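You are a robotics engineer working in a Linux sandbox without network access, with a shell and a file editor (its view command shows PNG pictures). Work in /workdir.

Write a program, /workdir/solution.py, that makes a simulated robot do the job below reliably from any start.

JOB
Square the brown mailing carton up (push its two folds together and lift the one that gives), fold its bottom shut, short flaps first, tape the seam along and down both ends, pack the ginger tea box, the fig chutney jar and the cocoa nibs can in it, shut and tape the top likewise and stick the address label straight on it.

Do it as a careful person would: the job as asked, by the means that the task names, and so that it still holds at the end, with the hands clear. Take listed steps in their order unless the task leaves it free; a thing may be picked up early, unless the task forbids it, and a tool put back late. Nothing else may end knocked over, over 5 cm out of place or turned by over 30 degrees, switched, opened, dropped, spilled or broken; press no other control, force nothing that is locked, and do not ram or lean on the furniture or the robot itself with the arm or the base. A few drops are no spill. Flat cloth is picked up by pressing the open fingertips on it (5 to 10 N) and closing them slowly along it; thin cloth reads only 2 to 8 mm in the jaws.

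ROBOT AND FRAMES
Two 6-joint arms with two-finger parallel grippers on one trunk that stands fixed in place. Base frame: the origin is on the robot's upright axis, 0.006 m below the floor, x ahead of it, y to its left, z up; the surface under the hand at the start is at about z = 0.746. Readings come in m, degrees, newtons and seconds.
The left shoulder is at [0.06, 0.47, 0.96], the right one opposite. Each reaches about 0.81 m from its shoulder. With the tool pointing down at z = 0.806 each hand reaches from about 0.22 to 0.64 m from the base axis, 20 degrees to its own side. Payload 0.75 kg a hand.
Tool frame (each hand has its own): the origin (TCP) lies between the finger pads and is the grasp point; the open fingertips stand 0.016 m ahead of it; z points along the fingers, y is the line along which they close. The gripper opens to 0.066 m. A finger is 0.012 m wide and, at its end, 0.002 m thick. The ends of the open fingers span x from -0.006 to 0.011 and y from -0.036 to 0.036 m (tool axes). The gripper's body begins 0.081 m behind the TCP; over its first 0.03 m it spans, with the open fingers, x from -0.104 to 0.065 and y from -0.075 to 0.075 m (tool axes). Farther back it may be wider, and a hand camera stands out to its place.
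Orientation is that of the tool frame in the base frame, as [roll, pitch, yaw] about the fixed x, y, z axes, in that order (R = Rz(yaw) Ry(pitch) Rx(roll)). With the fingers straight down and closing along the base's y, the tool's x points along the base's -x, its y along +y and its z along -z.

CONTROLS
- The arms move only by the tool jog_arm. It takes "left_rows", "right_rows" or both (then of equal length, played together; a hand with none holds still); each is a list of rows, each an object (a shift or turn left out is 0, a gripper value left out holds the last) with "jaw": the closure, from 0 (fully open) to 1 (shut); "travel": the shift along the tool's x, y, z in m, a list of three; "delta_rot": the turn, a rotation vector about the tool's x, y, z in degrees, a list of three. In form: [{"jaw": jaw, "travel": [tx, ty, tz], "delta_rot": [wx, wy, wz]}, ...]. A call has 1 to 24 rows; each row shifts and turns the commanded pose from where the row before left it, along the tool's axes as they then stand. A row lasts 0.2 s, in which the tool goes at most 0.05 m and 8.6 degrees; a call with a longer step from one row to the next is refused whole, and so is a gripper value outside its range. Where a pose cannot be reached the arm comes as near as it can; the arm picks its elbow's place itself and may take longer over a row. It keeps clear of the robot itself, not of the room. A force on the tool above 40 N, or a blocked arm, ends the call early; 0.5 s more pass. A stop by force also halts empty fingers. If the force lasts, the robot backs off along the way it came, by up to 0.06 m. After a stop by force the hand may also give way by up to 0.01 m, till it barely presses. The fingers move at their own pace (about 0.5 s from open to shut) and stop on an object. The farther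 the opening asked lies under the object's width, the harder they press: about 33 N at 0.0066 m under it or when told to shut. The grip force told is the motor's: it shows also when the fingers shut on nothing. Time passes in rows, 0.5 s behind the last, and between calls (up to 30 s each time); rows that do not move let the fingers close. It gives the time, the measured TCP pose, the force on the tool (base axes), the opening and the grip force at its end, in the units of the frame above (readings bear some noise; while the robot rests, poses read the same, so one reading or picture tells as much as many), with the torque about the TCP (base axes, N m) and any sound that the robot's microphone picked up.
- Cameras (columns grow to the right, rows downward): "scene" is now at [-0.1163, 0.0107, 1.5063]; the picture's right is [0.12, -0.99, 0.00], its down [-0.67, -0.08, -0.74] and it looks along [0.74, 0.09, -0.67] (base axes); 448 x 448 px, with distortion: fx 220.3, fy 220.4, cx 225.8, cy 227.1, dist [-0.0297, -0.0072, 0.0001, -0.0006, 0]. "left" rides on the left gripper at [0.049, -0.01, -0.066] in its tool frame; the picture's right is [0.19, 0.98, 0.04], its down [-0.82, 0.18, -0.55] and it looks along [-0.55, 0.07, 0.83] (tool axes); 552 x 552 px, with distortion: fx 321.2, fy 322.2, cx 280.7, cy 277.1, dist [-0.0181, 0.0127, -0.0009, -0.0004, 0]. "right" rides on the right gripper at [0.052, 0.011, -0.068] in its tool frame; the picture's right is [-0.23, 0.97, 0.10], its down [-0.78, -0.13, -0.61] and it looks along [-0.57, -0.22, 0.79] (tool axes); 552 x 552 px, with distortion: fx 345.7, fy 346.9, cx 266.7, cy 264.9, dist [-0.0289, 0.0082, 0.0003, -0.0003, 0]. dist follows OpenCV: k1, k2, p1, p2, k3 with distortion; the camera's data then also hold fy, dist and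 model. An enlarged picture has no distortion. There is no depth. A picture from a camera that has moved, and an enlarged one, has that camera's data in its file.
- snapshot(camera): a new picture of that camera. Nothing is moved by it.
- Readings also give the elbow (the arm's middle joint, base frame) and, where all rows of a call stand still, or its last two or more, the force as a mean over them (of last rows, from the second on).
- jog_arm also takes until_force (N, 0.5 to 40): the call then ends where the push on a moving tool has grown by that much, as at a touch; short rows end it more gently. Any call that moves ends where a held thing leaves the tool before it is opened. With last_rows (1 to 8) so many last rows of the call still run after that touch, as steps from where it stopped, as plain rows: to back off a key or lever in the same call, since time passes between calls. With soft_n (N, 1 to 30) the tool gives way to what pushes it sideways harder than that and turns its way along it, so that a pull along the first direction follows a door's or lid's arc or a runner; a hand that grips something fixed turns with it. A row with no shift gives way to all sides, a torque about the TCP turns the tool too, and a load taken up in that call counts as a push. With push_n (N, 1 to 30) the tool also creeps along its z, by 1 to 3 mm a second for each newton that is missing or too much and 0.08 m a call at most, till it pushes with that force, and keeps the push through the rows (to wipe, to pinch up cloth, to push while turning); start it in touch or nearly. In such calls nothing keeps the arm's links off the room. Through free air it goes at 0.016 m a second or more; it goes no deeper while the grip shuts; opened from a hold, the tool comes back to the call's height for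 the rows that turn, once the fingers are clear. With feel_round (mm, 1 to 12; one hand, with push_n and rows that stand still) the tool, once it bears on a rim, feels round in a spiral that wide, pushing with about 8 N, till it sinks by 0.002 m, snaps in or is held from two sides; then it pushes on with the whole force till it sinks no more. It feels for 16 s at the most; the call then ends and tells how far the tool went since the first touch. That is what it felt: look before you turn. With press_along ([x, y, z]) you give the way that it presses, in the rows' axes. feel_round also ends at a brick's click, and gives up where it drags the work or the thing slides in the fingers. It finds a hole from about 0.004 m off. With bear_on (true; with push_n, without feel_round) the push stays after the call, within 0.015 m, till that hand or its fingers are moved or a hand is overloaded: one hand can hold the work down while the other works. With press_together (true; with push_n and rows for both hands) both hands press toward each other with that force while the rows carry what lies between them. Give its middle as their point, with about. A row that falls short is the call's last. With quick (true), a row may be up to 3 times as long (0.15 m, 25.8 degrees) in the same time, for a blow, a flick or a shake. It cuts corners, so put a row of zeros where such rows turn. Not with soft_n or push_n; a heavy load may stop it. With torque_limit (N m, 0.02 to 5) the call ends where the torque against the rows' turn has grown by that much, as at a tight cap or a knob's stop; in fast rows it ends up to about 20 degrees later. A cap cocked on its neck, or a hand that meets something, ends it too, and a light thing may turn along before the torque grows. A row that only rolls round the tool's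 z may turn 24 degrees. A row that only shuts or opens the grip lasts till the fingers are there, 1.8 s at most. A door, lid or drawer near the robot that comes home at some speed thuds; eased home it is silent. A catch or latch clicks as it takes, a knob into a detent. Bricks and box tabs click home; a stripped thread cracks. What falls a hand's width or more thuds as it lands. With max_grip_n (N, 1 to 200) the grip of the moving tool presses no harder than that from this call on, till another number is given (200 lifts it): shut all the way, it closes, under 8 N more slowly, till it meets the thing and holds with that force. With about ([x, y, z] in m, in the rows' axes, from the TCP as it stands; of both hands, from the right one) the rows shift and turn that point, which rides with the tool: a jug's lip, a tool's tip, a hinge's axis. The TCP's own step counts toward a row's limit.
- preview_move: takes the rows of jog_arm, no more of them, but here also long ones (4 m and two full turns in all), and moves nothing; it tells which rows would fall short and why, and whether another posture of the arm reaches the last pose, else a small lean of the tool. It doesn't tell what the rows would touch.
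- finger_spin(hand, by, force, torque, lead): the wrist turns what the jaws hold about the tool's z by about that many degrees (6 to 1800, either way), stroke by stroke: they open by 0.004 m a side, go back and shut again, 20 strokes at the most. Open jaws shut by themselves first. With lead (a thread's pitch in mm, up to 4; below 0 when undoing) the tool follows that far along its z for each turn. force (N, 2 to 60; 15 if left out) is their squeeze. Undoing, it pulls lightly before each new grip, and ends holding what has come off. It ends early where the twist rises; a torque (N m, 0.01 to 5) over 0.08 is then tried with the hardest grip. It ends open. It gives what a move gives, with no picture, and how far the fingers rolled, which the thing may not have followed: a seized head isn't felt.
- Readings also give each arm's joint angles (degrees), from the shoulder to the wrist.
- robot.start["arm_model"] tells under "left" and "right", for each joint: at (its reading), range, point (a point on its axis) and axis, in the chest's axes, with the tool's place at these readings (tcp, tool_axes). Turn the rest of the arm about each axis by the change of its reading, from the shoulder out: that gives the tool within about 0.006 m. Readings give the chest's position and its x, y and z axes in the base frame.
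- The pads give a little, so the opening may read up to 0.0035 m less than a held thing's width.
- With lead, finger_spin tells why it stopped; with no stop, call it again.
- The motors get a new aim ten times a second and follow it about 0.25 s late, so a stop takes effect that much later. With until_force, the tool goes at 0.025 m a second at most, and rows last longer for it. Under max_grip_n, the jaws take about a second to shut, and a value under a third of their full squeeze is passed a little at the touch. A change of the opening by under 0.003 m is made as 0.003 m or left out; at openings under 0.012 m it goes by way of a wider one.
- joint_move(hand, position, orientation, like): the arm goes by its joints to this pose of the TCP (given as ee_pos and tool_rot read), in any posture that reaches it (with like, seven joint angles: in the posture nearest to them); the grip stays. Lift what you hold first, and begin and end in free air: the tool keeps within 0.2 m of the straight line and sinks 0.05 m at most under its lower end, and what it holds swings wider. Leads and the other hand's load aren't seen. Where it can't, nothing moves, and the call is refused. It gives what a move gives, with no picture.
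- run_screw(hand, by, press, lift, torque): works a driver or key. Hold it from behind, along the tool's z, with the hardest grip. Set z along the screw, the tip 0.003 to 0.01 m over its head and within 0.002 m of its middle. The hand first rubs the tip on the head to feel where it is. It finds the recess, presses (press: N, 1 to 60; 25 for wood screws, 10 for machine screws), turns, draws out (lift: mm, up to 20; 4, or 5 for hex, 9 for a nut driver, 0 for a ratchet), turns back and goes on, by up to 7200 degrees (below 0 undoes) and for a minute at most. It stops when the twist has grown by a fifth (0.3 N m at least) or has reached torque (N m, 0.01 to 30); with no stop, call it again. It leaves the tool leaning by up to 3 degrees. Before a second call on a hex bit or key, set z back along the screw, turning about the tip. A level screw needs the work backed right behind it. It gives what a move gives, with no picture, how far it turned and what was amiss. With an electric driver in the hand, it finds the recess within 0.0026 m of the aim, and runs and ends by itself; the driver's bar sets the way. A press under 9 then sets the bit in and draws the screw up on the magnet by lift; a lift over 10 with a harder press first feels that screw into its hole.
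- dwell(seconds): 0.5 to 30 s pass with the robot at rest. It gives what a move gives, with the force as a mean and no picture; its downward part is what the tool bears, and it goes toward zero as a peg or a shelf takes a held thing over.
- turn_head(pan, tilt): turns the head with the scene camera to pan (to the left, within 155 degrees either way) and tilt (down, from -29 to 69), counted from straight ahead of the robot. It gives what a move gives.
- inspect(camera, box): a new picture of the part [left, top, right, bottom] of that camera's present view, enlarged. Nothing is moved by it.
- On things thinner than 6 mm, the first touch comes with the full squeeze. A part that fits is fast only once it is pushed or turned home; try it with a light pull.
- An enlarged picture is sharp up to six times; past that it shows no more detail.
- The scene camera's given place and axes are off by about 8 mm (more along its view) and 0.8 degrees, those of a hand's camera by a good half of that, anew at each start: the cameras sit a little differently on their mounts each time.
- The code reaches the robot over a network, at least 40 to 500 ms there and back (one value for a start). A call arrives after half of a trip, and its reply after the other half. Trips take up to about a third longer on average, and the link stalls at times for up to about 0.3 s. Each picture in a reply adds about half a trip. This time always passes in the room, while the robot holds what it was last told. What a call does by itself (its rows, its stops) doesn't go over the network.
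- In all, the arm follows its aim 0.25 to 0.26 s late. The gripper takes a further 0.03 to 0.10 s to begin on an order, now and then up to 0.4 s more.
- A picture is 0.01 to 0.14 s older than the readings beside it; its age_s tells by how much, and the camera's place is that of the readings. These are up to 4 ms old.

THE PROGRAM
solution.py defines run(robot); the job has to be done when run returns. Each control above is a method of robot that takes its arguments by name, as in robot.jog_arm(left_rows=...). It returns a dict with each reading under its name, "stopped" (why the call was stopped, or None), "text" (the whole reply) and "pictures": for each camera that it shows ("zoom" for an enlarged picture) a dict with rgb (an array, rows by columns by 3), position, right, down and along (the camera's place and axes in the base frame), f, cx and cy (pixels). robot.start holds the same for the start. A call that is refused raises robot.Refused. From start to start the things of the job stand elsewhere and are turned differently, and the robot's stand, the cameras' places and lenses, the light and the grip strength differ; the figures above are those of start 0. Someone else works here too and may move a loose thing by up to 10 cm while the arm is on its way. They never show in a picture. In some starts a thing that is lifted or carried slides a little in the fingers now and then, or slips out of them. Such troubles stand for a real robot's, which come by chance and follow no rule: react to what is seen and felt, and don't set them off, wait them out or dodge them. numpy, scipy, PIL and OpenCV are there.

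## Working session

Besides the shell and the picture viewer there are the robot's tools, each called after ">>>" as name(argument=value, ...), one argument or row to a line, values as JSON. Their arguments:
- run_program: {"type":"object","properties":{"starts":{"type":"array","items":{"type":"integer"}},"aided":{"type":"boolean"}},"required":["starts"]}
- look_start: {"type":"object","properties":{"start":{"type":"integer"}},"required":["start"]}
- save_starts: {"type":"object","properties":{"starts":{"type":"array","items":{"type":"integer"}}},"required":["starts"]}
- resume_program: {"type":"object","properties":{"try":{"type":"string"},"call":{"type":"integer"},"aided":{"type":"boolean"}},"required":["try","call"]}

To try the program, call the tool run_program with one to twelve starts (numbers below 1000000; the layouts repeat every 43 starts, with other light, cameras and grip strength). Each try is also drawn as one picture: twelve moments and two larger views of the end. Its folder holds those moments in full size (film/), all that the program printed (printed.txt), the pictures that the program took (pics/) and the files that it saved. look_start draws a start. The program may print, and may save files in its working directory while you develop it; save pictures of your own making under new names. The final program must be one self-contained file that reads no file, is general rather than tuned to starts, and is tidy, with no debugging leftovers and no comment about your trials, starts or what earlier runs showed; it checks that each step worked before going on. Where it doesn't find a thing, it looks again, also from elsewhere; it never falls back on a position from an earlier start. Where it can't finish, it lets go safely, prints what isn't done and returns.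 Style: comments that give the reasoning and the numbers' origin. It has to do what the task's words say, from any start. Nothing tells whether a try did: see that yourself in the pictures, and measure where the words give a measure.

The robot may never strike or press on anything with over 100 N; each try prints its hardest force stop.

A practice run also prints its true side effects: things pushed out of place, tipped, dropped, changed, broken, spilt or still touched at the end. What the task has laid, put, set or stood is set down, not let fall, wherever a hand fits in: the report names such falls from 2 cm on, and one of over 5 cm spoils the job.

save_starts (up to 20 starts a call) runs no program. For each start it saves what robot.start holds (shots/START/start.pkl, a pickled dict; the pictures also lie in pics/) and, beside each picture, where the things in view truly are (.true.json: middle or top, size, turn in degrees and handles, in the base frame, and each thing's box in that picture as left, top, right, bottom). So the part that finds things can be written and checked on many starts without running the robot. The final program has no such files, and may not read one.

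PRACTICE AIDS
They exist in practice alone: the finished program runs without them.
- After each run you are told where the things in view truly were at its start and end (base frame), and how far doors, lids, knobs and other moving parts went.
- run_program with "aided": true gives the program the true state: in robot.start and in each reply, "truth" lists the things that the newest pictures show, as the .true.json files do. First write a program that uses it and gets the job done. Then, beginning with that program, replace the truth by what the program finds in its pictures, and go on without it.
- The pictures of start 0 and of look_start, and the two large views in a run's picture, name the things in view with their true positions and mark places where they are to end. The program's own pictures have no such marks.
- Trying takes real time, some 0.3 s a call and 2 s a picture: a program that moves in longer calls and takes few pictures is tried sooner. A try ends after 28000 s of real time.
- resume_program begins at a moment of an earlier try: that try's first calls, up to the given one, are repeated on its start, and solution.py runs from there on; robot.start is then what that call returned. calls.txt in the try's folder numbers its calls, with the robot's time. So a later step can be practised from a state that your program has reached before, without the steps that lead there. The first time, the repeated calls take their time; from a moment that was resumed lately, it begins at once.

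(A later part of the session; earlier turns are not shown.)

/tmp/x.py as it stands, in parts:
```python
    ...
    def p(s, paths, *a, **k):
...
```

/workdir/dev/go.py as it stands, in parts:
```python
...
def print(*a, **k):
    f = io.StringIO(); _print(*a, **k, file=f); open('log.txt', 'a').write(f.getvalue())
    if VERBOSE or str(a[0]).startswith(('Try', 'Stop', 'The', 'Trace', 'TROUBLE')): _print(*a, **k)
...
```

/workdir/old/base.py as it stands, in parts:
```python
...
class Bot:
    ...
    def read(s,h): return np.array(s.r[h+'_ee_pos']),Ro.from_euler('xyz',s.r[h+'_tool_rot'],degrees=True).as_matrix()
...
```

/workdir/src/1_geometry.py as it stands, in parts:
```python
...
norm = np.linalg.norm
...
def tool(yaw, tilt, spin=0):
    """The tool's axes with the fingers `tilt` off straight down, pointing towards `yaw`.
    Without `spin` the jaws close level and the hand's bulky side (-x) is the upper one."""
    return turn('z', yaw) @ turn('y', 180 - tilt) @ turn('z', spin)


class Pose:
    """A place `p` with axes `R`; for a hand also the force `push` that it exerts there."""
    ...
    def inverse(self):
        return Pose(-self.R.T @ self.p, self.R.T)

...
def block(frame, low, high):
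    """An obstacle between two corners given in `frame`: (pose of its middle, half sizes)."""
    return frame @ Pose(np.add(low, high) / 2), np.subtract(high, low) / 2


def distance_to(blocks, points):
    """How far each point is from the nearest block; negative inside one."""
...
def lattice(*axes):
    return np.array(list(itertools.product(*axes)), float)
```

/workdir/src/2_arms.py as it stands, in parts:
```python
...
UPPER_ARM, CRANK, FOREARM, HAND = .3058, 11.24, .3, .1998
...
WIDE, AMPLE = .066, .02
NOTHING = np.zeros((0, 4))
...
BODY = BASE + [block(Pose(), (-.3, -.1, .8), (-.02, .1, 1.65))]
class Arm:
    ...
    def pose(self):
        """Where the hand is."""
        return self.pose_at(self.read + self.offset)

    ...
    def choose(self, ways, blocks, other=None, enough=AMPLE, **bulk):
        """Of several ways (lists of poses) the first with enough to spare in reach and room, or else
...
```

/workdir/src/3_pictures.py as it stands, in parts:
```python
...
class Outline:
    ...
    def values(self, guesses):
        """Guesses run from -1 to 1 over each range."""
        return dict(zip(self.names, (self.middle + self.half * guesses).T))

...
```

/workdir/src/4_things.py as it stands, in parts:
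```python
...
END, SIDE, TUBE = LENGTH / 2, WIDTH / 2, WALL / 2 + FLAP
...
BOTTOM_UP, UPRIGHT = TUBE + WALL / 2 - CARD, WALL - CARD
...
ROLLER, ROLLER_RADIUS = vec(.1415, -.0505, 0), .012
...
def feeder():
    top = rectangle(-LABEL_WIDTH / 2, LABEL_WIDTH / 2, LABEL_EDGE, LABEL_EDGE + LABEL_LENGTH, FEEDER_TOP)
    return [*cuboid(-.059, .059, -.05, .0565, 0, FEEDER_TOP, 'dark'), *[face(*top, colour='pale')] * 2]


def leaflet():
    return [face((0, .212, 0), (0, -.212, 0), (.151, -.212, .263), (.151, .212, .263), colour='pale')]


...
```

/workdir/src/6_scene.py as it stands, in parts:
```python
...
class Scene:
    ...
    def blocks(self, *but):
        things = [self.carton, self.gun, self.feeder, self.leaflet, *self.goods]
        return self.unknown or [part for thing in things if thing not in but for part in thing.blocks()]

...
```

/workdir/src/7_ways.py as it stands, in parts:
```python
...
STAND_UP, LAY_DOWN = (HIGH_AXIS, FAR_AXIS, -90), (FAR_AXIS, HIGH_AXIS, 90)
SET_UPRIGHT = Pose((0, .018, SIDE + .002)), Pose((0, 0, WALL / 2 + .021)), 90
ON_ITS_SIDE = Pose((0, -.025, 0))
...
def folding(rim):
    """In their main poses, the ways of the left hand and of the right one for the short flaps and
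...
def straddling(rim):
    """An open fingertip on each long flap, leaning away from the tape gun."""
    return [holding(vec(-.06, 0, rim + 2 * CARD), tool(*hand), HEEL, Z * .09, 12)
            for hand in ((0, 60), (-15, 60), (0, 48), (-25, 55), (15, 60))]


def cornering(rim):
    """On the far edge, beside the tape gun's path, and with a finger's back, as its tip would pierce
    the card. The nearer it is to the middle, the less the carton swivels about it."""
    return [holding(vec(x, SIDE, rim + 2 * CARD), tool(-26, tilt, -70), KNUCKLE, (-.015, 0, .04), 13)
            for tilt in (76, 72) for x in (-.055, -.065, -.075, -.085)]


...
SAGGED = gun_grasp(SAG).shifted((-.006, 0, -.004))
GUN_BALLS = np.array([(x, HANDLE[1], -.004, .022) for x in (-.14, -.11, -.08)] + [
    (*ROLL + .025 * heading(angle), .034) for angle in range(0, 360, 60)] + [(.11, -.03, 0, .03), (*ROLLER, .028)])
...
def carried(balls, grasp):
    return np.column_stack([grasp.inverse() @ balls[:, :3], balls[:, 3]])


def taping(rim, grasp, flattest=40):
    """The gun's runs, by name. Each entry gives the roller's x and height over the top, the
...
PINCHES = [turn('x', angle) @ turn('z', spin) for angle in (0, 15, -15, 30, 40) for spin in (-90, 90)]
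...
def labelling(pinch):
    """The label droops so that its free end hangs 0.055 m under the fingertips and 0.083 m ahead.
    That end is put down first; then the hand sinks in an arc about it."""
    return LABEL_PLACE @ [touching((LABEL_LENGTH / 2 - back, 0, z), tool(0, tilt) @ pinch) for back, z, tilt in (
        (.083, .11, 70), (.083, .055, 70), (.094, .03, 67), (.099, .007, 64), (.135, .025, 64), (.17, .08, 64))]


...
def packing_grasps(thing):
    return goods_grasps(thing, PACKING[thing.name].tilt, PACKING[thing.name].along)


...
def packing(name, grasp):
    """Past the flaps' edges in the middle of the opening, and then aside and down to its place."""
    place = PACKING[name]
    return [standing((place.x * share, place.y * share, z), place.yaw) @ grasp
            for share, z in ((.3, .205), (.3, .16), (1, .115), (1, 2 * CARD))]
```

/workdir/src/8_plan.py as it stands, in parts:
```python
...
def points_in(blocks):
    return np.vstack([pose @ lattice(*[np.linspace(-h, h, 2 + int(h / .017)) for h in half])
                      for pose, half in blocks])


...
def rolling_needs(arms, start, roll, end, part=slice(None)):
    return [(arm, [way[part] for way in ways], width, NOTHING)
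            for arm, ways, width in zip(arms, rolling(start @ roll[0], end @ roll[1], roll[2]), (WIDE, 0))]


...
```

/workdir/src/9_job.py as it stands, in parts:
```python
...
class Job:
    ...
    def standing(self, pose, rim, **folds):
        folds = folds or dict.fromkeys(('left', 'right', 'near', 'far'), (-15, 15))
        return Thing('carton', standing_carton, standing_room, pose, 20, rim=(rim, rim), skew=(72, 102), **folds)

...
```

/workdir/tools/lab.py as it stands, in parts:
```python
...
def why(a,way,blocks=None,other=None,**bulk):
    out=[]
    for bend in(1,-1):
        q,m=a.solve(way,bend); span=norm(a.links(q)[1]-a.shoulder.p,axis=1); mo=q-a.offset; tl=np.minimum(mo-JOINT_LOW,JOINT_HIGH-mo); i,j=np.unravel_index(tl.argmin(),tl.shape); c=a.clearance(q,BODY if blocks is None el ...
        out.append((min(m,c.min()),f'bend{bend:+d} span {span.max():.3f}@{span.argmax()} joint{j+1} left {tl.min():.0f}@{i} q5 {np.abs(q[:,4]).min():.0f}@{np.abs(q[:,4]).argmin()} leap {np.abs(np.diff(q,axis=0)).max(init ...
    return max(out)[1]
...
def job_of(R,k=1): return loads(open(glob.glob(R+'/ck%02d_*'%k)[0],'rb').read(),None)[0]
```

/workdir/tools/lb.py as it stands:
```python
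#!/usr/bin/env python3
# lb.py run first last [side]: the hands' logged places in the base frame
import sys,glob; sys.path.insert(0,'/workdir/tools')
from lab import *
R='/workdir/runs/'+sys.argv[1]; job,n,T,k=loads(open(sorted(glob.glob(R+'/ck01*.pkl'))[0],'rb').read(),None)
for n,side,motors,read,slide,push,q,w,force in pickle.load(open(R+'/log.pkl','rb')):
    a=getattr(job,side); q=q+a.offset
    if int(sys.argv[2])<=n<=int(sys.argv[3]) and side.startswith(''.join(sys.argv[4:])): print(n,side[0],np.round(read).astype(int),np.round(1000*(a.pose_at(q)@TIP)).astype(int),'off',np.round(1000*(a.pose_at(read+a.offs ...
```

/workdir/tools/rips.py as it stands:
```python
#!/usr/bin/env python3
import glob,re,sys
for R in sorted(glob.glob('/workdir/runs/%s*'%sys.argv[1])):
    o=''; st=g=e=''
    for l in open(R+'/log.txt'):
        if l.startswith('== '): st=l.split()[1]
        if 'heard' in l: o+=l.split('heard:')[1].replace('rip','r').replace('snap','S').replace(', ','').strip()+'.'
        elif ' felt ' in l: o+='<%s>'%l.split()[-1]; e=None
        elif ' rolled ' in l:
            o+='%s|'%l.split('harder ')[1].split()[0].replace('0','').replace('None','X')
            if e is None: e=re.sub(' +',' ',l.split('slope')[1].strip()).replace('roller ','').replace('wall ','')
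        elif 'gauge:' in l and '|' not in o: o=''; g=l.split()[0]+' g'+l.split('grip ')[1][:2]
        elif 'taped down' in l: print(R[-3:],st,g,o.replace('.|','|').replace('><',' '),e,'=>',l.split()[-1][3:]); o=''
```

```bash
cd /workdir && cat > /tmp/a.py <<'E'
exec(open('/workdir/tools/lab.py').read())
R='/workdir/runs/111_start191'; job=job_of(R,4); sc=job.scene; r=job.right
print('work',job.work.pose.p,job.work.pose.yaw,job.work.margin,'offset',r.offset, 'shoulder',r.shoulder.p, 'table',sc.table)
print('gun home',job.gun_home.p,job.gun_home.yaw,'feeder',sc.feeder.pose.p,sc.feeder.pose.yaw,'leaflet',sc.leaflet.pose.p,sc.leaflet.pose.yaw)
def gr(moved,lean):
    # grasp with given lean and roller displacement
    g=Pose(SAGGED.p,tool(0,lean)); d=SAGGED@g.inverse(); e=np.array(moved)/1000-(d@ROLLER-ROLLER)
    d=Pose(d.p+e,d.R); return d.inverse()@SAGGED
for moved,lean,c in (((0,0,0),36,(.32,-.215,-80)),((7,0,-13),39,(.324,-.214,-81)),((11,0,-13),39,(.325,-.215,-80)),((11,0,-16),40,(.322,-.214,-82)),((3,0,-9),39,(.322,-.214,-82))):
    g=gr(moved,lean); F=standing((c[0],c[1],sc.table),c[2]); print(moved,lean,c,g.p-SAGGED.p)
    for fl in (34,38,42):
        w=F@sum(taping(BOTTOM_UP,g,fl).values(),[]); print('  ',fl,why(r,w,BODY+sc.blocks(sc.carton,sc.gun),width=.022,load=carried(GUN_BALLS,g)))
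print([ (k,len(v)) for k,v in taping(BOTTOM_UP,SAGGED).items()])
E
python3 /tmp/a.py; grep -n "enter right -" runs/111_start191/log.txt; ls runs/111_start191 | head -50
```

```text
work [ 0.32   -0.215   0.7428] -80.0 0.0018078118802890009 offset [ 0.055   0.0535  0.2374  0.5009 -0.7895 -0.4834] shoulder [ 0.0618 -0.4692  0.959 ] table 0.7427809194190934
gun home [ 0.4914 -0.4748  0.7718] 49.00785535855116 feeder [0.4886 0.1916 0.7428] -82.7561082912528 leaflet [ 0.6504 -0.073   0.7428] 15.324168714329787
(0, 0, 0) 36 (0.32, -0.215, -80) [ 0.  0. -0.]
   34 bend-1 span 0.606@17 joint5 left -3@17 q5 36@1 leap 59 clear -0.010@17
   38 bend-1 span 0.598@17 joint5 left 1@17 q5 36@1 leap 59 clear 0.008@17
   42 bend+1 span 0.588@17 joint3 left 21@1 q5 36@1 leap 59 clear 0.020@17
(7, 0, -13) 39 (0.324, -0.214, -81) [-0.0069  0.      0.0027]
   34 bend-1 span 0.606@18 joint5 left -6@17 q5 41@1 leap 64 clear -0.016@17
   38 bend-1 span 0.606@17 joint5 left -5@17 q5 41@1 leap 64 clear -0.012@17
   42 bend+1 span 0.606@17 joint3 left 9@17 q5 41@1 leap 64 clear -0.009@17
(11, 0, -13) 39 (0.325, -0.215, -80) [-0.0109  0.      0.0025]
   34 bend-1 span 0.606@17 joint5 left -6@17 q5 40@1 leap 63 clear -0.015@17
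   38 bend-1 span 0.606@17 joint5 left -5@17 q5 40@1 leap 63 clear -0.012@17
   42 bend+1 span 0.606@17 joint3 left 9@17 q5 40@1 leap 63 clear -0.009@17
(11, 0, -16) 40 (0.322, -0.214, -82) [-0.0109  0.      0.002 ]
   34 bend-1 span 0.606@19 joint5 left -8@17 q5 44@1 leap 69 clear -0.018@17
   38 bend-1 span 0.606@17 joint5 left -7@17 q5 44@1 leap 69 clear -0.014@17
   42 bend-1 span 0.606@17 joint5 left -6@17 q5 44@1 leap 69 clear -0.011@17
(3, 0, -9) 39 (0.322, -0.214, -82) [-0.0027  0.     -0.0011]
   34 bend-1 span 0.606@18 joint5 left -6@17 q5 41@1 leap 65 clear -0.015@17
   38 bend-1 span 0.606@17 joint5 left -6@17 q5 41@1 leap 65 clear -0.012@17
   42 bend+1 span 0.606@17 joint3 left 9@17 q5 41@1 leap 65 clear -0.008@17
[('near', 2), ('right end', 2), ('right edge', 4), ('right seam', 1), ('left seam', 4), ('left edge', 4), ('left end', 3), ('cut', 1), ('away', 3)]
79:  228 enter right -0.009 #4 [  43.  -34.  119.  -41.   60. -145.] ['tape', 'lay_strip']
95:  266 enter right -0.015 #4 [  42.  -33.  117.  -40.   61. -146.] ['tape', 'lay_strip']
106:  293 enter right -0.021 #4 [  44.  -33.  116.  -41.   63. -144.] ['tape', 'lay_strip']
121:  330 enter right -0.006 #4 [  41.  -33.  119.  -40.   59. -146.] ['tape', 'lay_strip']
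132:  357 enter right -0.008 #4 [  43.  -34.  120.  -42.   60. -143.] ['tape', 'lay_strip']
calls.txt
ck00_54.pkl
ck01_66.pkl
ck02_171.pkl
ck03_181.pkl
ck04_204.pkl
film
film.png
fit010_flat_carton.jpg
fit011_flat_carton.jpg
fit012_flat_carton.jpg
fit056_leaflet.jpg
fit060_flat_carton.jpg
fit061_tape_gun.jpg
fit062_feeder.jpg
fit063_tea_box.jpg
fit064_can.jpg
fit065_jar.jpg
fit066_table_sides.jpg
fit067_flat_carton.jpg
fit069_tape_gun.jpg
fit077_held_gun.jpg
fit083_tape_gun.jpg
fit087_can.jpg
fit089_can.jpg
fit097_can.jpg
fit100_tea_box.jpg
fit112_tea_box.jpg
fit115_tea_box.jpg
fit124_tea_box.jpg
fit127_tea_box.jpg
fit129_tea_box.jpg
fit137_tea_box.jpg
fit141_jar.jpg
fit143_jar.jpg
fit152_jar.jpg
fit155_flat_carton.jpg
fit158_flat_carton.jpg
fit162_flat_carton.jpg
fit171_lying_carton.jpg
fit175_lying_carton.jpg
fit181_standing_carton.jpg
fit182_standing_carton.jpg
fit186_standing_carton.jpg
fit204_standing_carton.jpg
fit205_standing_carton.jpg
fit209_standing_carton.jpg
fit215_standing_carton.jpg
fit217_tape_gun.jpg
fit225_held_gun.jpg
```

```bash
cd /workdir && cat > /tmp/a.py <<'E'
exec(open('/workdir/tools/lab.py').read())
R='/workdir/runs/'+sys.argv[1]; job=job_of(R,1); scene=sc=job.scene; left,right=arms=sc.rig.arms
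grasp, needs = SAGGED, []
for rim,n in ((BOTTOM_UP,'B'), (UPRIGHT,'U')):
    needs += [('tape'+n,right, [sum(taping(rim, grasp).values(), [])], .022, carried(GUN_BALLS, grasp)),
              ('corn'+n,left, cornering(rim), 0, NOTHING), ('strad'+n,left, straddling(rim), WIDE, NOTHING)]
    needs += [('fold%d'%i+n,arm, ways, WIDE, NOTHING) for i,(arm, ways) in enumerate(zip(arms * 2, folding(rim)))]
needs += [('su',*x) for x in rolling_needs(arms, Pose(), STAND_UP, Pose(), slice(-5, None))]
needs += [('ld',*x) for x in rolling_needs(arms, Pose(), LAY_DOWN, ON_ITS_SIDE)] + [('up',*x) for x in rolling_needs(arms, ON_ITS_SIDE, SET_UPRIGHT, Pose())]
needs += [('pk'+good.name[:1],right, [packing(good.name, packing_grasps(good)[0])], WIDE, NOTHING) for good in scene.goods]
needs += [('lab',left, [labelling(PINCHES[0])], 0, NOTHING)]
fixed=scene.blocks(scene.carton,scene.gun,*scene.goods); body=points_in([block(Pose(), (-END, -SIDE - .02, 0), (END, TUBE - .015, .18))])
right_end = lattice((END,), (-SIDE, 0, SIDE), (.03,))
for x,y,yaw in lattice((.305,.32,.335,.35),(-.245,-.23,-.215,-.2),(-84,-80,-76)):
    spot=standing((x,y,sc.table),yaw); pts=spot@body
    m={'gun':distance_to(scene.gun.blocks(), spot @ right_end).min()-.02,'fixed':distance_to(fixed,pts).min()+.01,'body':distance_to(BODY,pts[body[:,2]>.02]).min()}
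    for n,arm,ways,w,load in needs: m[n+arm.side[0]]=arm.choose(spot@ways,BODY+fixed,width=w,load=load).margin
    w=spot@sum(taping(BOTTOM_UP,grasp).values(),[]); sp=max(norm(p@(-HAND*Z)-right.shoulder.p) for p in w)
    print(x,y,yaw,'span %.3f'%sp,' '.join('%s=%.0f'%(k,1000*v) for k,v in m.items() if v<.008))
E
python3 /tmp/a.py 111_start191
```

```text
0.305 -0.245 -84.0 span 0.578 fold2Bl=-9 tapeUr=6 cornUl=-2 ldl=3
0.305 -0.245 -80.0 span 0.563 fold2Bl=5 tapeUr=8 ldl=-3 upl=1
0.305 -0.245 -76.0 span 0.548 body=4 ldl=-6 upl=-14 labl=2
0.305 -0.23 -84.0 span 0.592 tapeBr=3 fold2Bl=3 cornUl=6 ldl=3
0.305 -0.23 -80.0 span 0.578 ldl=-3 upl=1
0.305 -0.23 -76.0 span 0.562 body=4 ldl=-6 upl=-14 labl=4
0.305 -0.215 -84.0 span 0.606 tapeBr=-11 tapeUr=6 ldl=3
0.305 -0.215 -80.0 span 0.592 tapeBr=3 ldl=-3 upl=1
0.305 -0.215 -76.0 span 0.577 body=4 ldl=-6 upl=-14 labl=6
0.305 -0.2 -84.0 span 0.621 tapeBr=-26 tapeUr=-9 ldl=3
0.305 -0.2 -80.0 span 0.606 tapeBr=-11 tapeUr=6 ldl=-3 upl=1
0.305 -0.2 -76.0 span 0.591 body=4 tapeBr=4 ldl=-6 upl=-14
0.32 -0.245 -84.0 span 0.580 cornBl=-1 fold2Bl=-17 cornUl=-11 fold2Ul=1
0.32 -0.245 -80.0 span 0.565 fold2Bl=-3 cornUl=4 ldl=3
0.32 -0.245 -76.0 span 0.549 ldl=-3 upl=1 labl=4
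0.32 -0.23 -84.0 span 0.594 tapeBr=1 fold2Bl=-5 cornUl=-1
0.32 -0.23 -80.0 span 0.579 ldl=3
0.32 -0.23 -76.0 span 0.563 ldl=-3 upl=1 labl=5
0.32 -0.215 -84.0 span 0.608 tapeBr=-13 fold2Bl=6 tapeUr=4 cornUl=7
0.32 -0.215 -80.0 span 0.593 tapeBr=2 ldl=3
0.32 -0.215 -76.0 span 0.578 ldl=-3 upl=1 labl=7
0.32 -0.2 -84.0 span 0.622 tapeBr=-27 tapeUr=-11
0.32 -0.2 -80.0 span 0.607 tapeBr=-12 tapeUr=5 ldl=3
0.32 -0.2 -76.0 span 0.592 tapeBr=3 ldl=-3 upl=1
0.335 -0.245 -84.0 span 0.582 cornBl=-14 fold2Bl=-26 cornUl=-28 fold2Ul=-8
0.335 -0.245 -80.0 span 0.567 cornBl=8 fold2Bl=-11 cornUl=-3 fold2Ul=7
0.335 -0.245 -76.0 span 0.551 fold2Bl=2 tapeUr=7 ldl=3 labl=6
0.335 -0.23 -84.0 span 0.596 tapeBr=-1 cornBl=-0 fold2Bl=-14 cornUl=-10 fold2Ul=4
0.335 -0.23 -80.0 span 0.581 fold2Bl=-0 cornUl=5
0.335 -0.23 -76.0 span 0.565 ldl=3 labl=7
0.335 -0.215 -84.0 span 0.610 tapeBr=-15 fold2Bl=-3 tapeUr=2 cornUl=-0
0.335 -0.215 -80.0 span 0.595 tapeBr=0
0.335 -0.215 -76.0 span 0.579 ldl=3
0.335 -0.2 -84.0 span 0.625 tapeBr=-30 fold2Bl=8 tapeUr=-13 cornUl=7
0.335 -0.2 -80.0 span 0.609 tapeBr=-14 tapeUr=3
0.335 -0.2 -76.0 span 0.593 tapeBr=2 ldl=3
0.35 -0.245 -84.0 span 0.585 cornBl=-21 fold2Bl=-34 cornUl=-28 fold2Ul=-17
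0.35 -0.245 -80.0 span 0.569 cornBl=-2 fold2Bl=-20 cornUl=-13 fold2Ul=-2
0.35 -0.245 -76.0 span 0.552 fold2Bl=-7 tapeUr=5 cornUl=3 labl=8
0.35 -0.23 -84.0 span 0.599 tapeBr=-4 cornBl=-11 fold2Bl=-23 cornUl=-28 fold2Ul=-5
0.35 -0.23 -80.0 span 0.583 fold2Bl=-9 cornUl=-2
0.35 -0.23 -76.0 span 0.566 fold2Bl=5
0.35 -0.215 -84.0 span 0.613 tapeBr=-18 cornBl=0 fold2Bl=-12 tapeUr=-1 cornUl=-9 fold2Ul=6
0.35 -0.215 -80.0 span 0.597 tapeBr=-2 fold2Bl=2 cornUl=6
0.35 -0.215 -76.0 span 0.581 
0.35 -0.2 -84.0 span 0.627 tapeBr=-32 fold2Bl=-2 tapeUr=-15 cornUl=-0
0.35 -0.2 -80.0 span 0.611 tapeBr=-16 tapeUr=1
0.35 -0.2 -76.0 span 0.595 tapeBr=0
```

View /workdir/runs/111_start191/film.png

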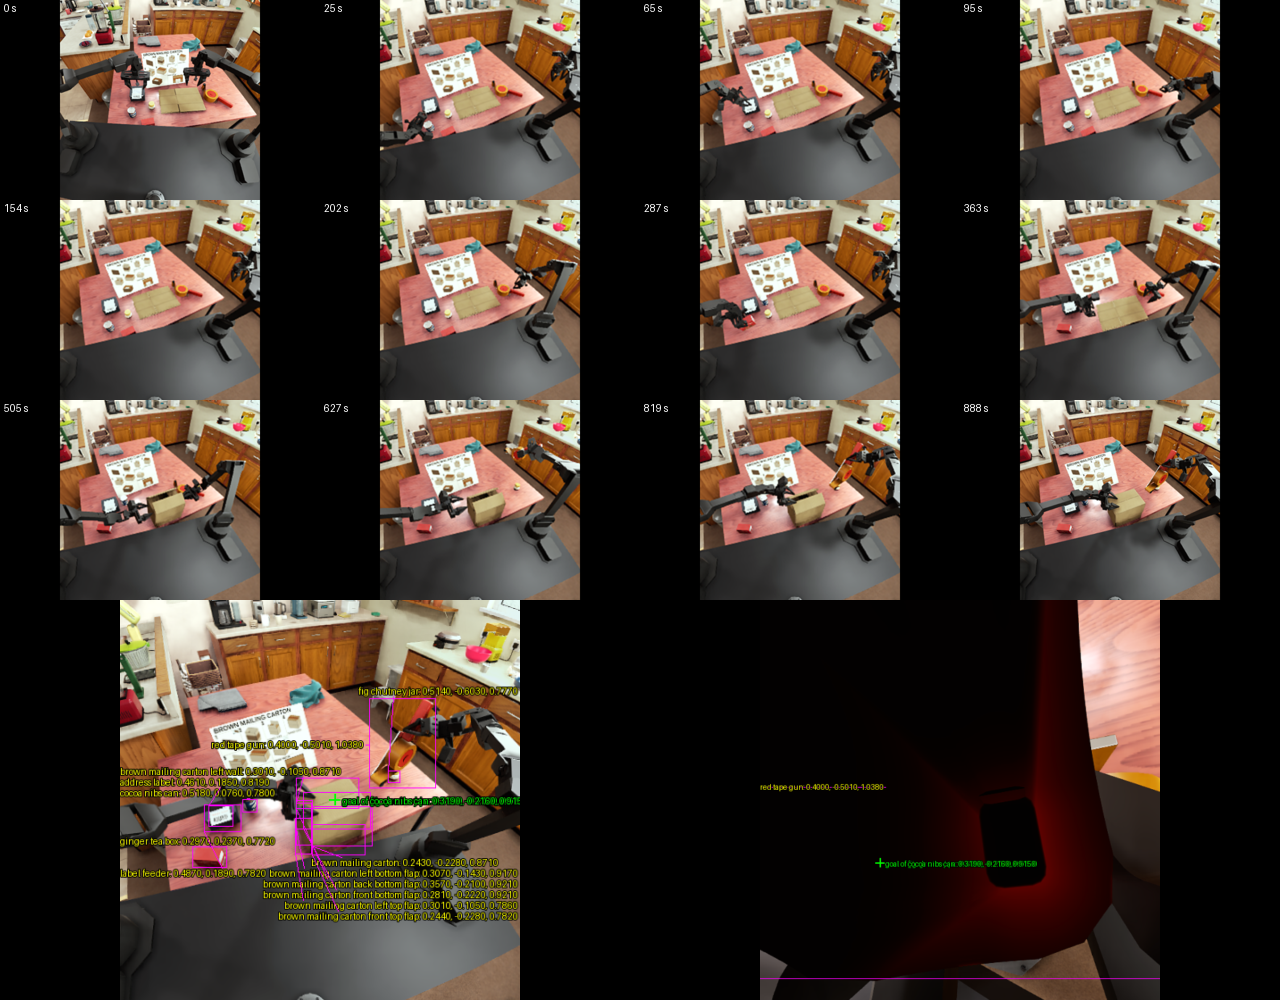

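```bash
cd /workdir && for r in runs/110_* runs/111_*; do echo -n "${r: -3} $(grep -m1 spot $r/log.txt | cut -c8-70) "; awk '/^== /{st=$2} /gauge:/{g=$0} /enter right.*lay_strip/{ sub(/.*moved /,"",g); sub(/ \| grip/,"",g); sub(/true.*side/,"s",g); sub(/roller.*/,"",g); gsub(/ +/," ",g); printf "| %s %s m%s%s ", st, g, $4,$5}' $r/log.txt | cut -c1-260; echo; done | grep .; tools/rips.py 111_
```

```text
172 (0.395 -0.200 -72) 0.004 ['gin', 'tap'] 2s | 4 [-7 0 -3] lean 36 27.1 s 1  m0.011#0 | 4 [ 1 0 -6] lean 38 27.4 s 1  m-0.001#0 | 11 [ 2 0 -14] lean 40 27.6 s 0  m-0.002#0 
174 (0.350 -0.215 -76) 0.009 ['gin', 'coc', 'fig'] 3s 
175 (0.350 -0.215 -76) 0.009 ['gin', 'tap'] 4s | 4 [ 2 0 -6] lean 38 32.7 s -2  m-0.001#0 | 11 [ 1 0 -6] lean 38 32.7 s -2  m0.011#0 
176 (0.395 -0.200 -72) 0.004 ['gin', 'fig'] 2s | 4 [ 1 0 -5] lean 38 23.1 s -1  m0.001#3 | 11 [ 2 0 -7] lean 38 22.8 s 0  m0.007#0 | 11 [1 0 2] lean 37 22.9 s -2  m0.004#0 
177 (0.350 -0.230 -76) 0.004 ['gin', 'coc', 'fig'] 4s 
178 (0.365 -0.170 -68) 0.004 ['gin', 'coc', 'fig'] 3s | 4 [-2 0 36] lean 28 24.8 s 2  m0.007#0 
179 (0.350 -0.215 -76) 0.009 ['gin', 'coc', 'fig'] 4s | 4 [ 12 0 -10] lean 39 31.8 s -1  m-0.003#4 | 11 [ 3 0 -5] lean 38 32.2 s -3  m0.011#0 
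180 (0.365 -0.215 -76) 0.009 ['gin', 'fig'] 2s | 4 [-6 0 -3] lean 38 29.0 s -1  m0.006#0 | 4 [-6 0 -5] lean 38 28.4 s -1  m0.010#0 | 11 [-2 0 -9] lean 39 29.1 s -2  m0.000#1 
183 (0.380 -0.200 -72) 0.006 ['gin', 'coc', 'fig'] 4s | 4 [-11 0 -1] lean 36 26.3 s -0  m0.010#0 | 4 [-7 0 -4] lean 37 26.2 s 1  m0.011#0 | 11 [ -8 0 -10] lean 39 25.9 s 1  m0.006#0 
189 (0.365 -0.200 -72) 0.006 ['fig', 'tap'] 2s | 4 [-2 0 -4] lean 37 32.6 s -1  m-0.002#0 | 11 [-2 0 -8] lean 37 32.7 s 0  m0.009#0 
173 (0.350 -0.215 -76) 0.006 ['gin', 'fig'] 4s | 11 [-1 0 7] lean 35 23.4 s -2  m0.010#0 
181 (0.365 -0.215 -76) 0.007 ['gin', 'coc', 'fig'] 3s | 4 [0 0 0] lean 37 28.1 s -3  m-0.001#1 | 11 [ 0 0 -3] lean 37 28.7 s -2  m0.012#0 
182 (0.350 -0.215 -76) 0.009 ['gin', 'fig'] 4s | 4 [ 1 0 -2] lean 37 21.3 s -3  m-0.001#1 | 11 [2 0 6] lean 36 20.3 s -5  m0.002#0 
184 (0.350 -0.215 -76) 0.010 ['gin', 'coc', 'fig'] 3s | 4 [-1 0 -5] lean 38 32.6 s -2  m0.001#1 | 11 [ -1 0 -10] lean 39 32.8 s -1  m0.009#0 
185 (0.350 -0.215 -76) 0.009 ['gin', 'coc', 'fig'] 3s | 4 [1 0 2] lean 36 32.3 s -3  m0.000#0 | 4 [ 2 0 -2] lean 38 32.0 s -2  m-0.001#1 | 11 [ 2 0 -11] lean 39 32.6 s -1  m0.004#0 
186 (0.365 -0.215 -76) 0.007 ['gin', 'fig'] 3s | 11 [-1 0 -1] lean 37 28.3 s -4  m0.002#0 
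187 (0.350 -0.215 -76) 0.010 ['gin', 'coc', 'fig'] 4s | 4 [ 0 0 -8] lean 38 32.5 s -1  m-0.001#2 
188 (0.365 -0.215 -76) 0.010 ['gin'] 4s | 11 [ 0 0 -11] lean 39 29.6 s -2  m0.001#1 | 11 [ -2 0 -10] lean 39 30.1 s -2  m-0.003#0 
190 (0.380 -0.200 -72) 0.006 ['gin', 'tap'] 2s | 4 [ 2 0 -10] lean 39 16.7 s 0  m-0.001#0 | 4 [ 0 0 -8] lean 38 16.7 s 0  m0.001#0 | 4 [ 0 0 -4] lean 37 16.1 s -1  m0.004#0 | 11 [ -1 0 -11] lean 39 19.9 s -1  m0.008#0 | 11 [ 0 0 -13] lean 40 16.7 s -0  m0.005#0 
191 (0.320 -0.215 -80) 0.002 ['gin', 'coc', 'fig'] 3s | 4 [ 7 0 -13] lean 39 27.5 s -1  m-0.009#4 | 4 [ 11 0 -13] lean 39 28.1 s -2  m-0.015#4 | 4 [ 11 0 -16] lean 40 27.8 s -3  m-0.021#4 | 4 [ 3 0 -9] lean 39 27.5 s -4  m-0.006#4 | 4 [ 2 0 -8] lean 38 27.4 s -4  m-0.008#4 
173 4 211 g24 r|rrr|r|rr|rr|rr|r|<2.6 2.1 3.2 3.7>r.<2.1>S| 70 side -3 [-133 -5 122] [-108 -8] w20.7 => 60
173 11 398 g23 rSr.1|rrr.1|rr.1|rr.1|r.1|rr.1|rr.1|r.<5.5>r.<3.5>r.<4.3>SrS.1| 71 side -6 [-136 -16 48] [-106 -6] w22.2 => 60
181 4 188 g28 rr.1|rrr.1|r.1|r.1|rr.1|rr.1|r.1|r.<4.0>r.<3.0>r.<2.5>S.1| 69 side -6 [-137 -18 124] [-109 -8] w21.6 => 60
181 11 380 g28 r|Srrr|r|rr|rr|rr|r|r.<0.4 0.5 1.1 1.1>r.<1.4 1.5>r.<3.3>Sr.<1.5>S| 72 side -4 [-147 -6 40] [-111 -7] w23.1 => 60
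182 4 218 g21 rr.2|rrr.2|rr.2|rr.2|r.2|rr.2|r.2|r.<2.4>r.<2.9>r.<3.4>S.2| 72 side -8 [-145 -24 118] [-112 -7] w22.9 => 60
182 11 381 g20 rSr|rrr|r|rr|rr|rr|r|r.<0.2 2.5>r.<1.2>r.<2.0>SrS| 69 side -6 [-142 -18 48] [-112 -8] w21.6 => 60
184 4 210 g32 r|rrr|r|rr|r|rr|r|<1.3 1.1 1.7 0.9>r.<1.7 1.5>r.<3.1 1.0 3.0 3.4>S| 72 side -6 [-144 -17 112] [-109 -11] w23.8 => 60
184 11 375 g32 rSr|rr.r|r|rr|rr|r|r|<0.2 1.0>r.<1.6 0.6 1.1 1.7 1.9 1.5>r.<1.5>Sr.<-0.2>S| 72 side -4 [-143 -11 35] [-106 -6] w23.9 => 60
185 4 192 g32 r.1|rr.r.1|r.1|rr.1|rr.1|rr.1|rr.1|<2.7 2.6 4.2 2.9 3.9>S.1| 70 side -1 [-142 7 121] [-115 2] w22.0 => 20
185 4 254 g32 r|rrr|r|rr|rr|rr|r|r.<3.6>r.<0.0 2.8>r.<3.0>S| 65 side -3 [-135 2 128] [-112 7] w21.6 => 60
185 11 416 g32 rSr|rr|r|rr|r|rr|r|r.<-0.5>r.<-0.9>r.<-0.1 -0.0 0.4>r.<-0.2 -0.0 -0.7>r.<0.5>Sr.<-1.1>S| 72 side -3 [-149 7 38] [-115 2] w24.0 => 60
186 4 169 g28 r.2|rr.r.2|r.2|rr.2|rr.2|r.2|rr.2|<1.3 1.8 2.1 2.6 0.8 2.7>r.<3.4>r.<1.8>S.2| 71 side -3 [-136 -3 120] [-108 -4] w22.8 => 60
186 11 375 g28 r|Srr.r|r|rr|rr|r|rr|r.<4.3 2.9 5.0>rSr.<2.7>S| 70 side -8 [-138 -17 45] [-105 -4] w22.3 => 60
187 4 197 g32 r|rrr|r|rr|rr|rr|r|r.<2.5 0.6 1.4 2.3 1.8 3.2 2.8 3.4 3.6>r.<2.8>S| 73 side -4 [-146 1 111] [-111 0] w24.5 => 60
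187 11 424 g32 rSr|rr|r|rr|rr|rr|rr|r.r.<5.7>r.<3.6>Sr.<4.0>rS| 70 side -5 [-137 -5 42] [-103 3] w22.1 => 60
188 4 160 g29 r|rrr|r|rr|rr|rr|r|<2.0 2.8>r.<1.7 1.9 3.2 3.4 4.0>S| 72 side -7 [-146 -17 116] [-113 -3] w24.0 => 60
188 11 347 g29 rSr|r|X|S.rSr|X|S.rSr|r|r|rr|r|rr|rr|r.r.<7.4 5.1 5.7>SrS| 67 side 2 [-141 3 51] [-112 -5] w21.6 => 60
190 4 194 g16 rr.4|rrr.4|X|S.rr.4|rrr.4|X|S.r.3|rrr.3|r.3|rr.3|rr.3|rr.3|rr.3|r.<4.9 3.5>r.<6.1 4.0>S.3| 71 side -7 [-138 -19 117] [-105 0] w22.1 => 60
190 11 451 g19 r.2|X|S.r.2|Srr.2|r.2|rr.2|rr.2|rr.2|rr.2|r.<4.3>r.<3.3>r.<2.6>SrS.2| 67 side -2 [-137 -4 51] [-110 -1] w22.3 => 60
```

```bash
cd /workdir && awk '/ 347 gauge/,/ 450 /' runs/111_start188/log.txt | grep -v "look tape_gun\|true tilt" | cut -c1-170 | head -60; tools/lb.py 111_start188 348 365
```

```text
  347 gauge: roller moved [  0   0 -11] lean 39 | grip 29.6 true h[ 2  0 -4] slope 112 side -2 roller [188 -29 188] wall [-114   -5]
  349 look standing_carton q0.80 (0.362 -0.212 -78) moved [0 0] skew=94.9 near=47.5 far=75.3
  350 enter right 0.001 #1 [ 32. -25. 129. 134. -37.  40.] ['tape', 'lay_strip']
   TXT 354 heard: rip, snap, rip
  355 rolled [109  -8  69] harder 0 h[ 3 -4  0] slope 82 side 2 roller [122   1  70] wall [-114   -5] w23.0
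   TXT 356 heard: rip
  358 rolled [ 54   0 120] harder 0 h[ 4 -4  5] slope 79 side 7 roller [ 63  20 120] wall [-114   -5] w22.6
  364 rolled [ 15   5 121] harder None h[ 5 -5  3] slope 77 side 7 roller [ 24  22 121] wall [-114   -5] w22.6
TROUBLE n=364 tape lay_strip: the tape does not stick
Trying again, as the tape does not stick.
   TXT 365 heard: snap
  378 look standing_carton q0.82 (0.362 -0.212 -78) moved [0 0] skew=94.9 near=47.9 far=50.2
  381 grip right off [0 0 1] width 21.9
  388 gauge: roller moved [ -2   0 -10] lean 39 | grip 30.1 true h[ 3  0 -4] slope 112 side -2 roller [189 -30 187] wall [-114   -4]
  390 look standing_carton q0.81 (0.362 -0.212 -78) moved [0 0] skew=94.8 near=48.8 far=49.9
  391 enter right -0.003 #0 [ 32. -25. 130. 134. -37.  41.] ['tape', 'lay_strip']
   TXT 395 heard: rip, snap, rip
  396 rolled [109  -6  71] harder 0 h[ 4 -4  1] slope 81 side 3 roller [123   5  70] wall [-114   -4] w22.7
  403 rolled [ 30   5 122] harder None h[ 5 -5  5] slope 83 side 8 roller [ 41  26 120] wall [-114   -4] w22.6
TROUBLE n=403 tape lay_strip: the tape does not stick
Trying again, as the tape does not stick.
   TXT 404 heard: snap
  417 look standing_carton q0.79 (0.362 -0.213 -78) moved [0 0] skew=94.9 near=48.9 far=50.3
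  420 grip right off [ 0  0 -1] width 21.9
  427 gauge: roller moved [-8  0  1] lean 36 | grip 29.4 true h[ 8  0 -3] slope 112 side -3 roller [189 -36 188] wall [-114   -4]
  429 look standing_carton q0.81 (0.362 -0.212 -78) moved [-1  0] skew=94.8 near=48.8 far=49.6
   TXT 434 heard: rip, snap, rip
  435 rolled [110  -8  69] harder 0 h[ 9 -3  1] slope 82 side 3 roller [123   4  63] wall [-114   -4] w22.4
   TXT 436 heard: rip
  438 rolled [ 75   0 119] harder 0 h[10 -7  6] slope 69 side 9 roller [105  26 120] wall [-114   -4] w24.0
   TXT 439 heard: rip
  439 rolled [ 23   2 122] harder 0  w24.0
  440 enter left 0.007 #7 [-44.  57.  57. -84.  56.  37.] ['lay_strip', 'enter_carton']
   TXT 444 heard: rip, rip
  444 rolled [-17   1 120] harder 0  w23.7
   TXT 445 heard: rip
  445 rolled [-53  -1 117] harder 0  w23.7
   TXT 446 heard: rip, rip
  446 rolled [-91  -2 114] harder 0  w23.7
   TXT 447 heard: rip, rip
  447 rolled [-128   -2  112] harder 0  w23.7
   TXT 448 heard: rip
   TXT 452 heard: rip
  452 felt 7.4
  453 felt 5.1
  454 felt 5.7
   TXT 455 heard: snap, rip, snap
  456 rolled [-137    6   64] harder 0 h[10 -1  5] slope 67 side 2 roller [-141    3   51] wall [-112   -5] w21.6
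  462 gauge: roller moved [ 2  0 -7] lean 39 | grip 30.1 true h[ 1 -2 -3] slope 112 side -3 roller [187 -40 178] wall [-112   -6]
  471 look taped_carton q0.84 (0.364 -0.211 -74) moved [2 2] skew=92.4
  472 taped down 0.060
== 12 stick the label on n=472 t=1268
  474 look feeder q0.90 (0.564 0.142 -71) moved [0 0]  err [ 3 -2] -1 
  480 enter left 0.009 #0 [ -64.   41.   73. -111.   10.   25.] ['label', 'enter_carton']
  485 look feeder q0.37 (0.564 0.142 -70) moved [0 0]  err [210 391] -86 
  488 look taped_carton q0.77 (0.364 -0.211 -74) moved [-1  0] skew=92.4
  500 look taped_carton q0.81 (0.365 -0.209 -74) moved [0 2] skew=92.1
  501 look label q0.99 (0.346 -0.215 -74) moved [ 1 -1]  true [0.344, -0.214, 0.842] -164.0 [0.841, 0.842]
The end
348 l [-55  42  67 -67  36  80] [ 349 -157  936] off [-1  2 -3] P [0 0 0] F [-7 10  1]
350 l [-55  50  70 -83  33  99] [ 349 -157  846] off [0 2 1] P [  0   0 -12] F [ 3 -2 18]
352 r [ 32 -25 129 137 -37  42] [ 415 -352 1055] off [-1  2  0] P [0 0 0] F [10  5 -3]
353 r [ 25 -20 142 119 -16  67] [ 417 -362  968] off [-1  1  2] P [0 0 0] F [0 2 2]
354 r [ 32 -22 140 127 -25  67] [ 403 -340  992] off [-1  2 -2] P [-1  3  0] F [  4  -5 -13]
357 r [ 48 -19 127 128 -43  69] [ 392 -276 1035] off [0 4 7] P [ 0  2 -4] F [-5 -9  2]
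359 r [ 56 -13 122 125 -50  75] [ 384 -234 1035] off [0 4 8] P [ 0  2 -4] F [ -3 -10   2]
360 r [ 56 -13 122 124 -50  75] [ 384 -234 1034] off [0 6 9] P [ 0  2 -4] F [ 1  0 11]
361 r [ 56 -13 122 124 -50  76] [ 384 -234 1032] off [ 0  6 11] P [ 0  2 -4] F [ 0  2 15]
362 r [ 56 -13 122 124 -49  76] [ 384 -234 1031] off [ 0  7 11] P [ 0  2 -5] F [ 3  4 19]
363 r [ 56 -13 122 123 -49  76] [ 384 -234 1030] off [ 1  7 13] P [ 0  2 -5] F [ 1  4 19]
365 r [ 60 -17 116 130 -58  67] [ 368 -228 1095] off [-1  3 -3] P [0 0 0] F [  2   0 -12]
```

```bash
cd /workdir && grep -E "gauge|rolled|heard|TROUBLE" runs/111_start190/log.txt | cut -c1-150 | sed -n 2,62p; echo; grep -E "gauge|rolled|heard|TROUBLE" runs/110_start180/log.txt | cut -c1-150 | head -14
```

```text
  194 gauge: roller moved [  2   0 -10] lean 39 | grip 16.7 true h[ 3  1 -5] slope 111 side 0 roller [200 -75 181] wall [-111    2]
   TXT 205 heard: rip, rip
  206 rolled [ 89   1 149] harder 4 h[ 6 -5 -2] slope 80 side 1 roller [125   4 148] wall [-112    0] w24.2
   TXT 207 heard: rip, rip, rip
  209 rolled [ 33   3 197] harder 4 h[ 7 -1 -1] slope 83 side 3 roller [ 48  10 194] wall [-112    0] w22.3
  215 rolled [ 20   8 193] harder None h[ 5 -1 -3] slope 76 side 2 roller [ 38   7 193] wall [-111   -5] w22.5
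TROUBLE n=215 tape lay_strip: the tape does not stick
   TXT 218 heard: snap
  241 gauge: roller moved [ 0  0 -8] lean 38 | grip 16.7 true h[ 2  1 -5] slope 112 side 0 roller [200 -71 185] wall [-110    2]
   TXT 252 heard: rip, rip
  253 rolled [ 89   1 149] harder 4 h[ 6 -4 -3] slope 80 side 1 roller [123   4 148] wall [-111    3] w24.2
   TXT 254 heard: rip, rip, rip
  256 rolled [ 33   5 197] harder 4 h[ 7  0 -1] slope 84 side 3 roller [ 46  11 193] wall [-111    3] w22.3
  262 rolled [ 21   9 194] harder None h[ 6 -2 -4] slope 76 side 1 roller [ 37   6 193] wall [-111    0] w22.3
TROUBLE n=262 tape lay_strip: the tape does not stick
   TXT 265 heard: snap
  288 gauge: roller moved [ 0  0 -4] lean 37 | grip 16.1 true h[ 2  2 -3] slope 112 side -1 roller [199 -74 183] wall [-110    2]
   TXT 298 heard: rip
  299 rolled [ 92   0 147] harder 3 h[ 6 -5  0] slope 80 side 2 roller [124   5 146] wall [-111    2] w23.7
   TXT 300 heard: rip, rip, rip
  302 rolled [ 38   4 197] harder 3 h[ 7 -1  1] slope 81 side 5 roller [ 57  16 195] wall [-111    2] w22.3
   TXT 303 heard: rip
  303 rolled [ 23   3 195] harder 3  w22.3
   TXT 308 heard: rip, rip
  308 rolled [-16   2 190] harder 3  w22.8
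   TXT 309 heard: rip, rip
  309 rolled [-53   2 187] harder 3  w23.0
   TXT 310 heard: rip, rip
  310 rolled [-93   3 184] harder 3  w23.2
   TXT 311 heard: rip, rip
  311 rolled [-129    2  181] harder 3  w23.2
   TXT 314 heard: rip
   TXT 316 heard: rip
   TXT 318 heard: snap
  319 rolled [-126    5  135] harder 3 h[10 10 -8] slope 71 side -7 roller [-138  -19  117] wall [-105    0] w22.1
  325 gauge: roller moved [3 0 5] lean 35 | grip 17.3 true h[ 4  4 -4] slope 117 side -6 roller [181 -95 188] wall [-105    0]
  451 gauge: roller moved [ -1   0 -11] lean 39 | grip 19.9 true h[ 2  1 -5] slope 112 side -1 roller [193 -70 186] wall [-112    0]
   TXT 460 heard: rip
  461 rolled [95 -1 71] harder 2 h[ 6 -4  0] slope 80 side 2 roller [123   9  70] wall [-112    0] w23.9
  468 rolled [ 20   8 124] harder None h[ 7 -2  1] slope 84 side 6 roller [ 38  26 120] wall [-112    0] w22.8
TROUBLE n=468 tape lay_strip: the tape does not stick
   TXT 469 heard: snap
  493 gauge: roller moved [  0   0 -13] lean 40 | grip 16.7 true h[ 1  1 -6] slope 112 side -0 roller [194 -72 186] wall [-112    0]
   TXT 502 heard: rip
  503 rolled [95 -3 71] harder 2 h[ 5 -4 -1] slope 80 side 2 roller [124   6  72] wall [-112    0] w23.7
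   TXT 504 heard: snap, rip, rip
  506 rolled [ 44   3 121] harder 2 h[ 5 -1 -1] slope 80 side 4 roller [ 62  14 120] wall [-112    0] w23.0
   TXT 507 heard: rip
  507 rolled [ 21   3 119] harder 2  w22.8
   TXT 512 heard: rip, rip
  512 rolled [-18   1 116] harder 2  w22.8
   TXT 513 heard: rip, rip
  513 rolled [-54   2 115] harder 2  w22.8
   TXT 514 heard: rip, rip
  514 rolled [-94   2 112] harder 2  w23.0
   TXT 515 heard: rip, rip
  515 rolled [-129    1  108] harder 2  w23.5
   TXT 518 heard: rip
   TXT 519 heard: rip
   TXT 520 heard: rip
   TXT 521 heard: snap, rip, snap

  140 gauge: roller moved [-6  0 -3] lean 38 | grip 29.4 true h[ 4 -1  4] slope 112 side -8 roller [219 -25 190] wall [-35  -6]
  206 gauge: roller moved [-6  0 -3] lean 38 | grip 29.0 true h[ 4 -1  4] slope 113 side -1 roller [181 -70 189] wall [-114   -9]
  221 rolled [ 93   1 146] harder None h[ 2 -6 -2] slope 81 side -6 roller [119 -26 148] wall [-116   -8] w23.3
TROUBLE n=221 tape lay_strip: the tape does not stick
  249 gauge: roller moved [-6  0 -5] lean 38 | grip 28.4 true h[ 4 -1  5] slope 113 side -1 roller [188 -64 191] wall [-113   -9]
   TXT 256 heard: rip
  257 rolled [109  -3 146] harder 0 h[ 4 -5  5] slope 81 side -1 roller [123 -11 145] wall [-114  -10] w22.6
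   TXT 258 heard: rip, rip
  260 rolled [ 56   1 196] harder 0 h[ 6 -3  3] slope 81 side -0 roller [ 60  -8 191] wall [-114  -10] w21.8
   TXT 261 heard: rip
  261 rolled [ 19   1 196] harder 0  w21.8
   TXT 265 heard: rip, rip
  265 rolled [-19   2 195] harder 0  w21.8
   TXT 266 heard: rip, rip
```

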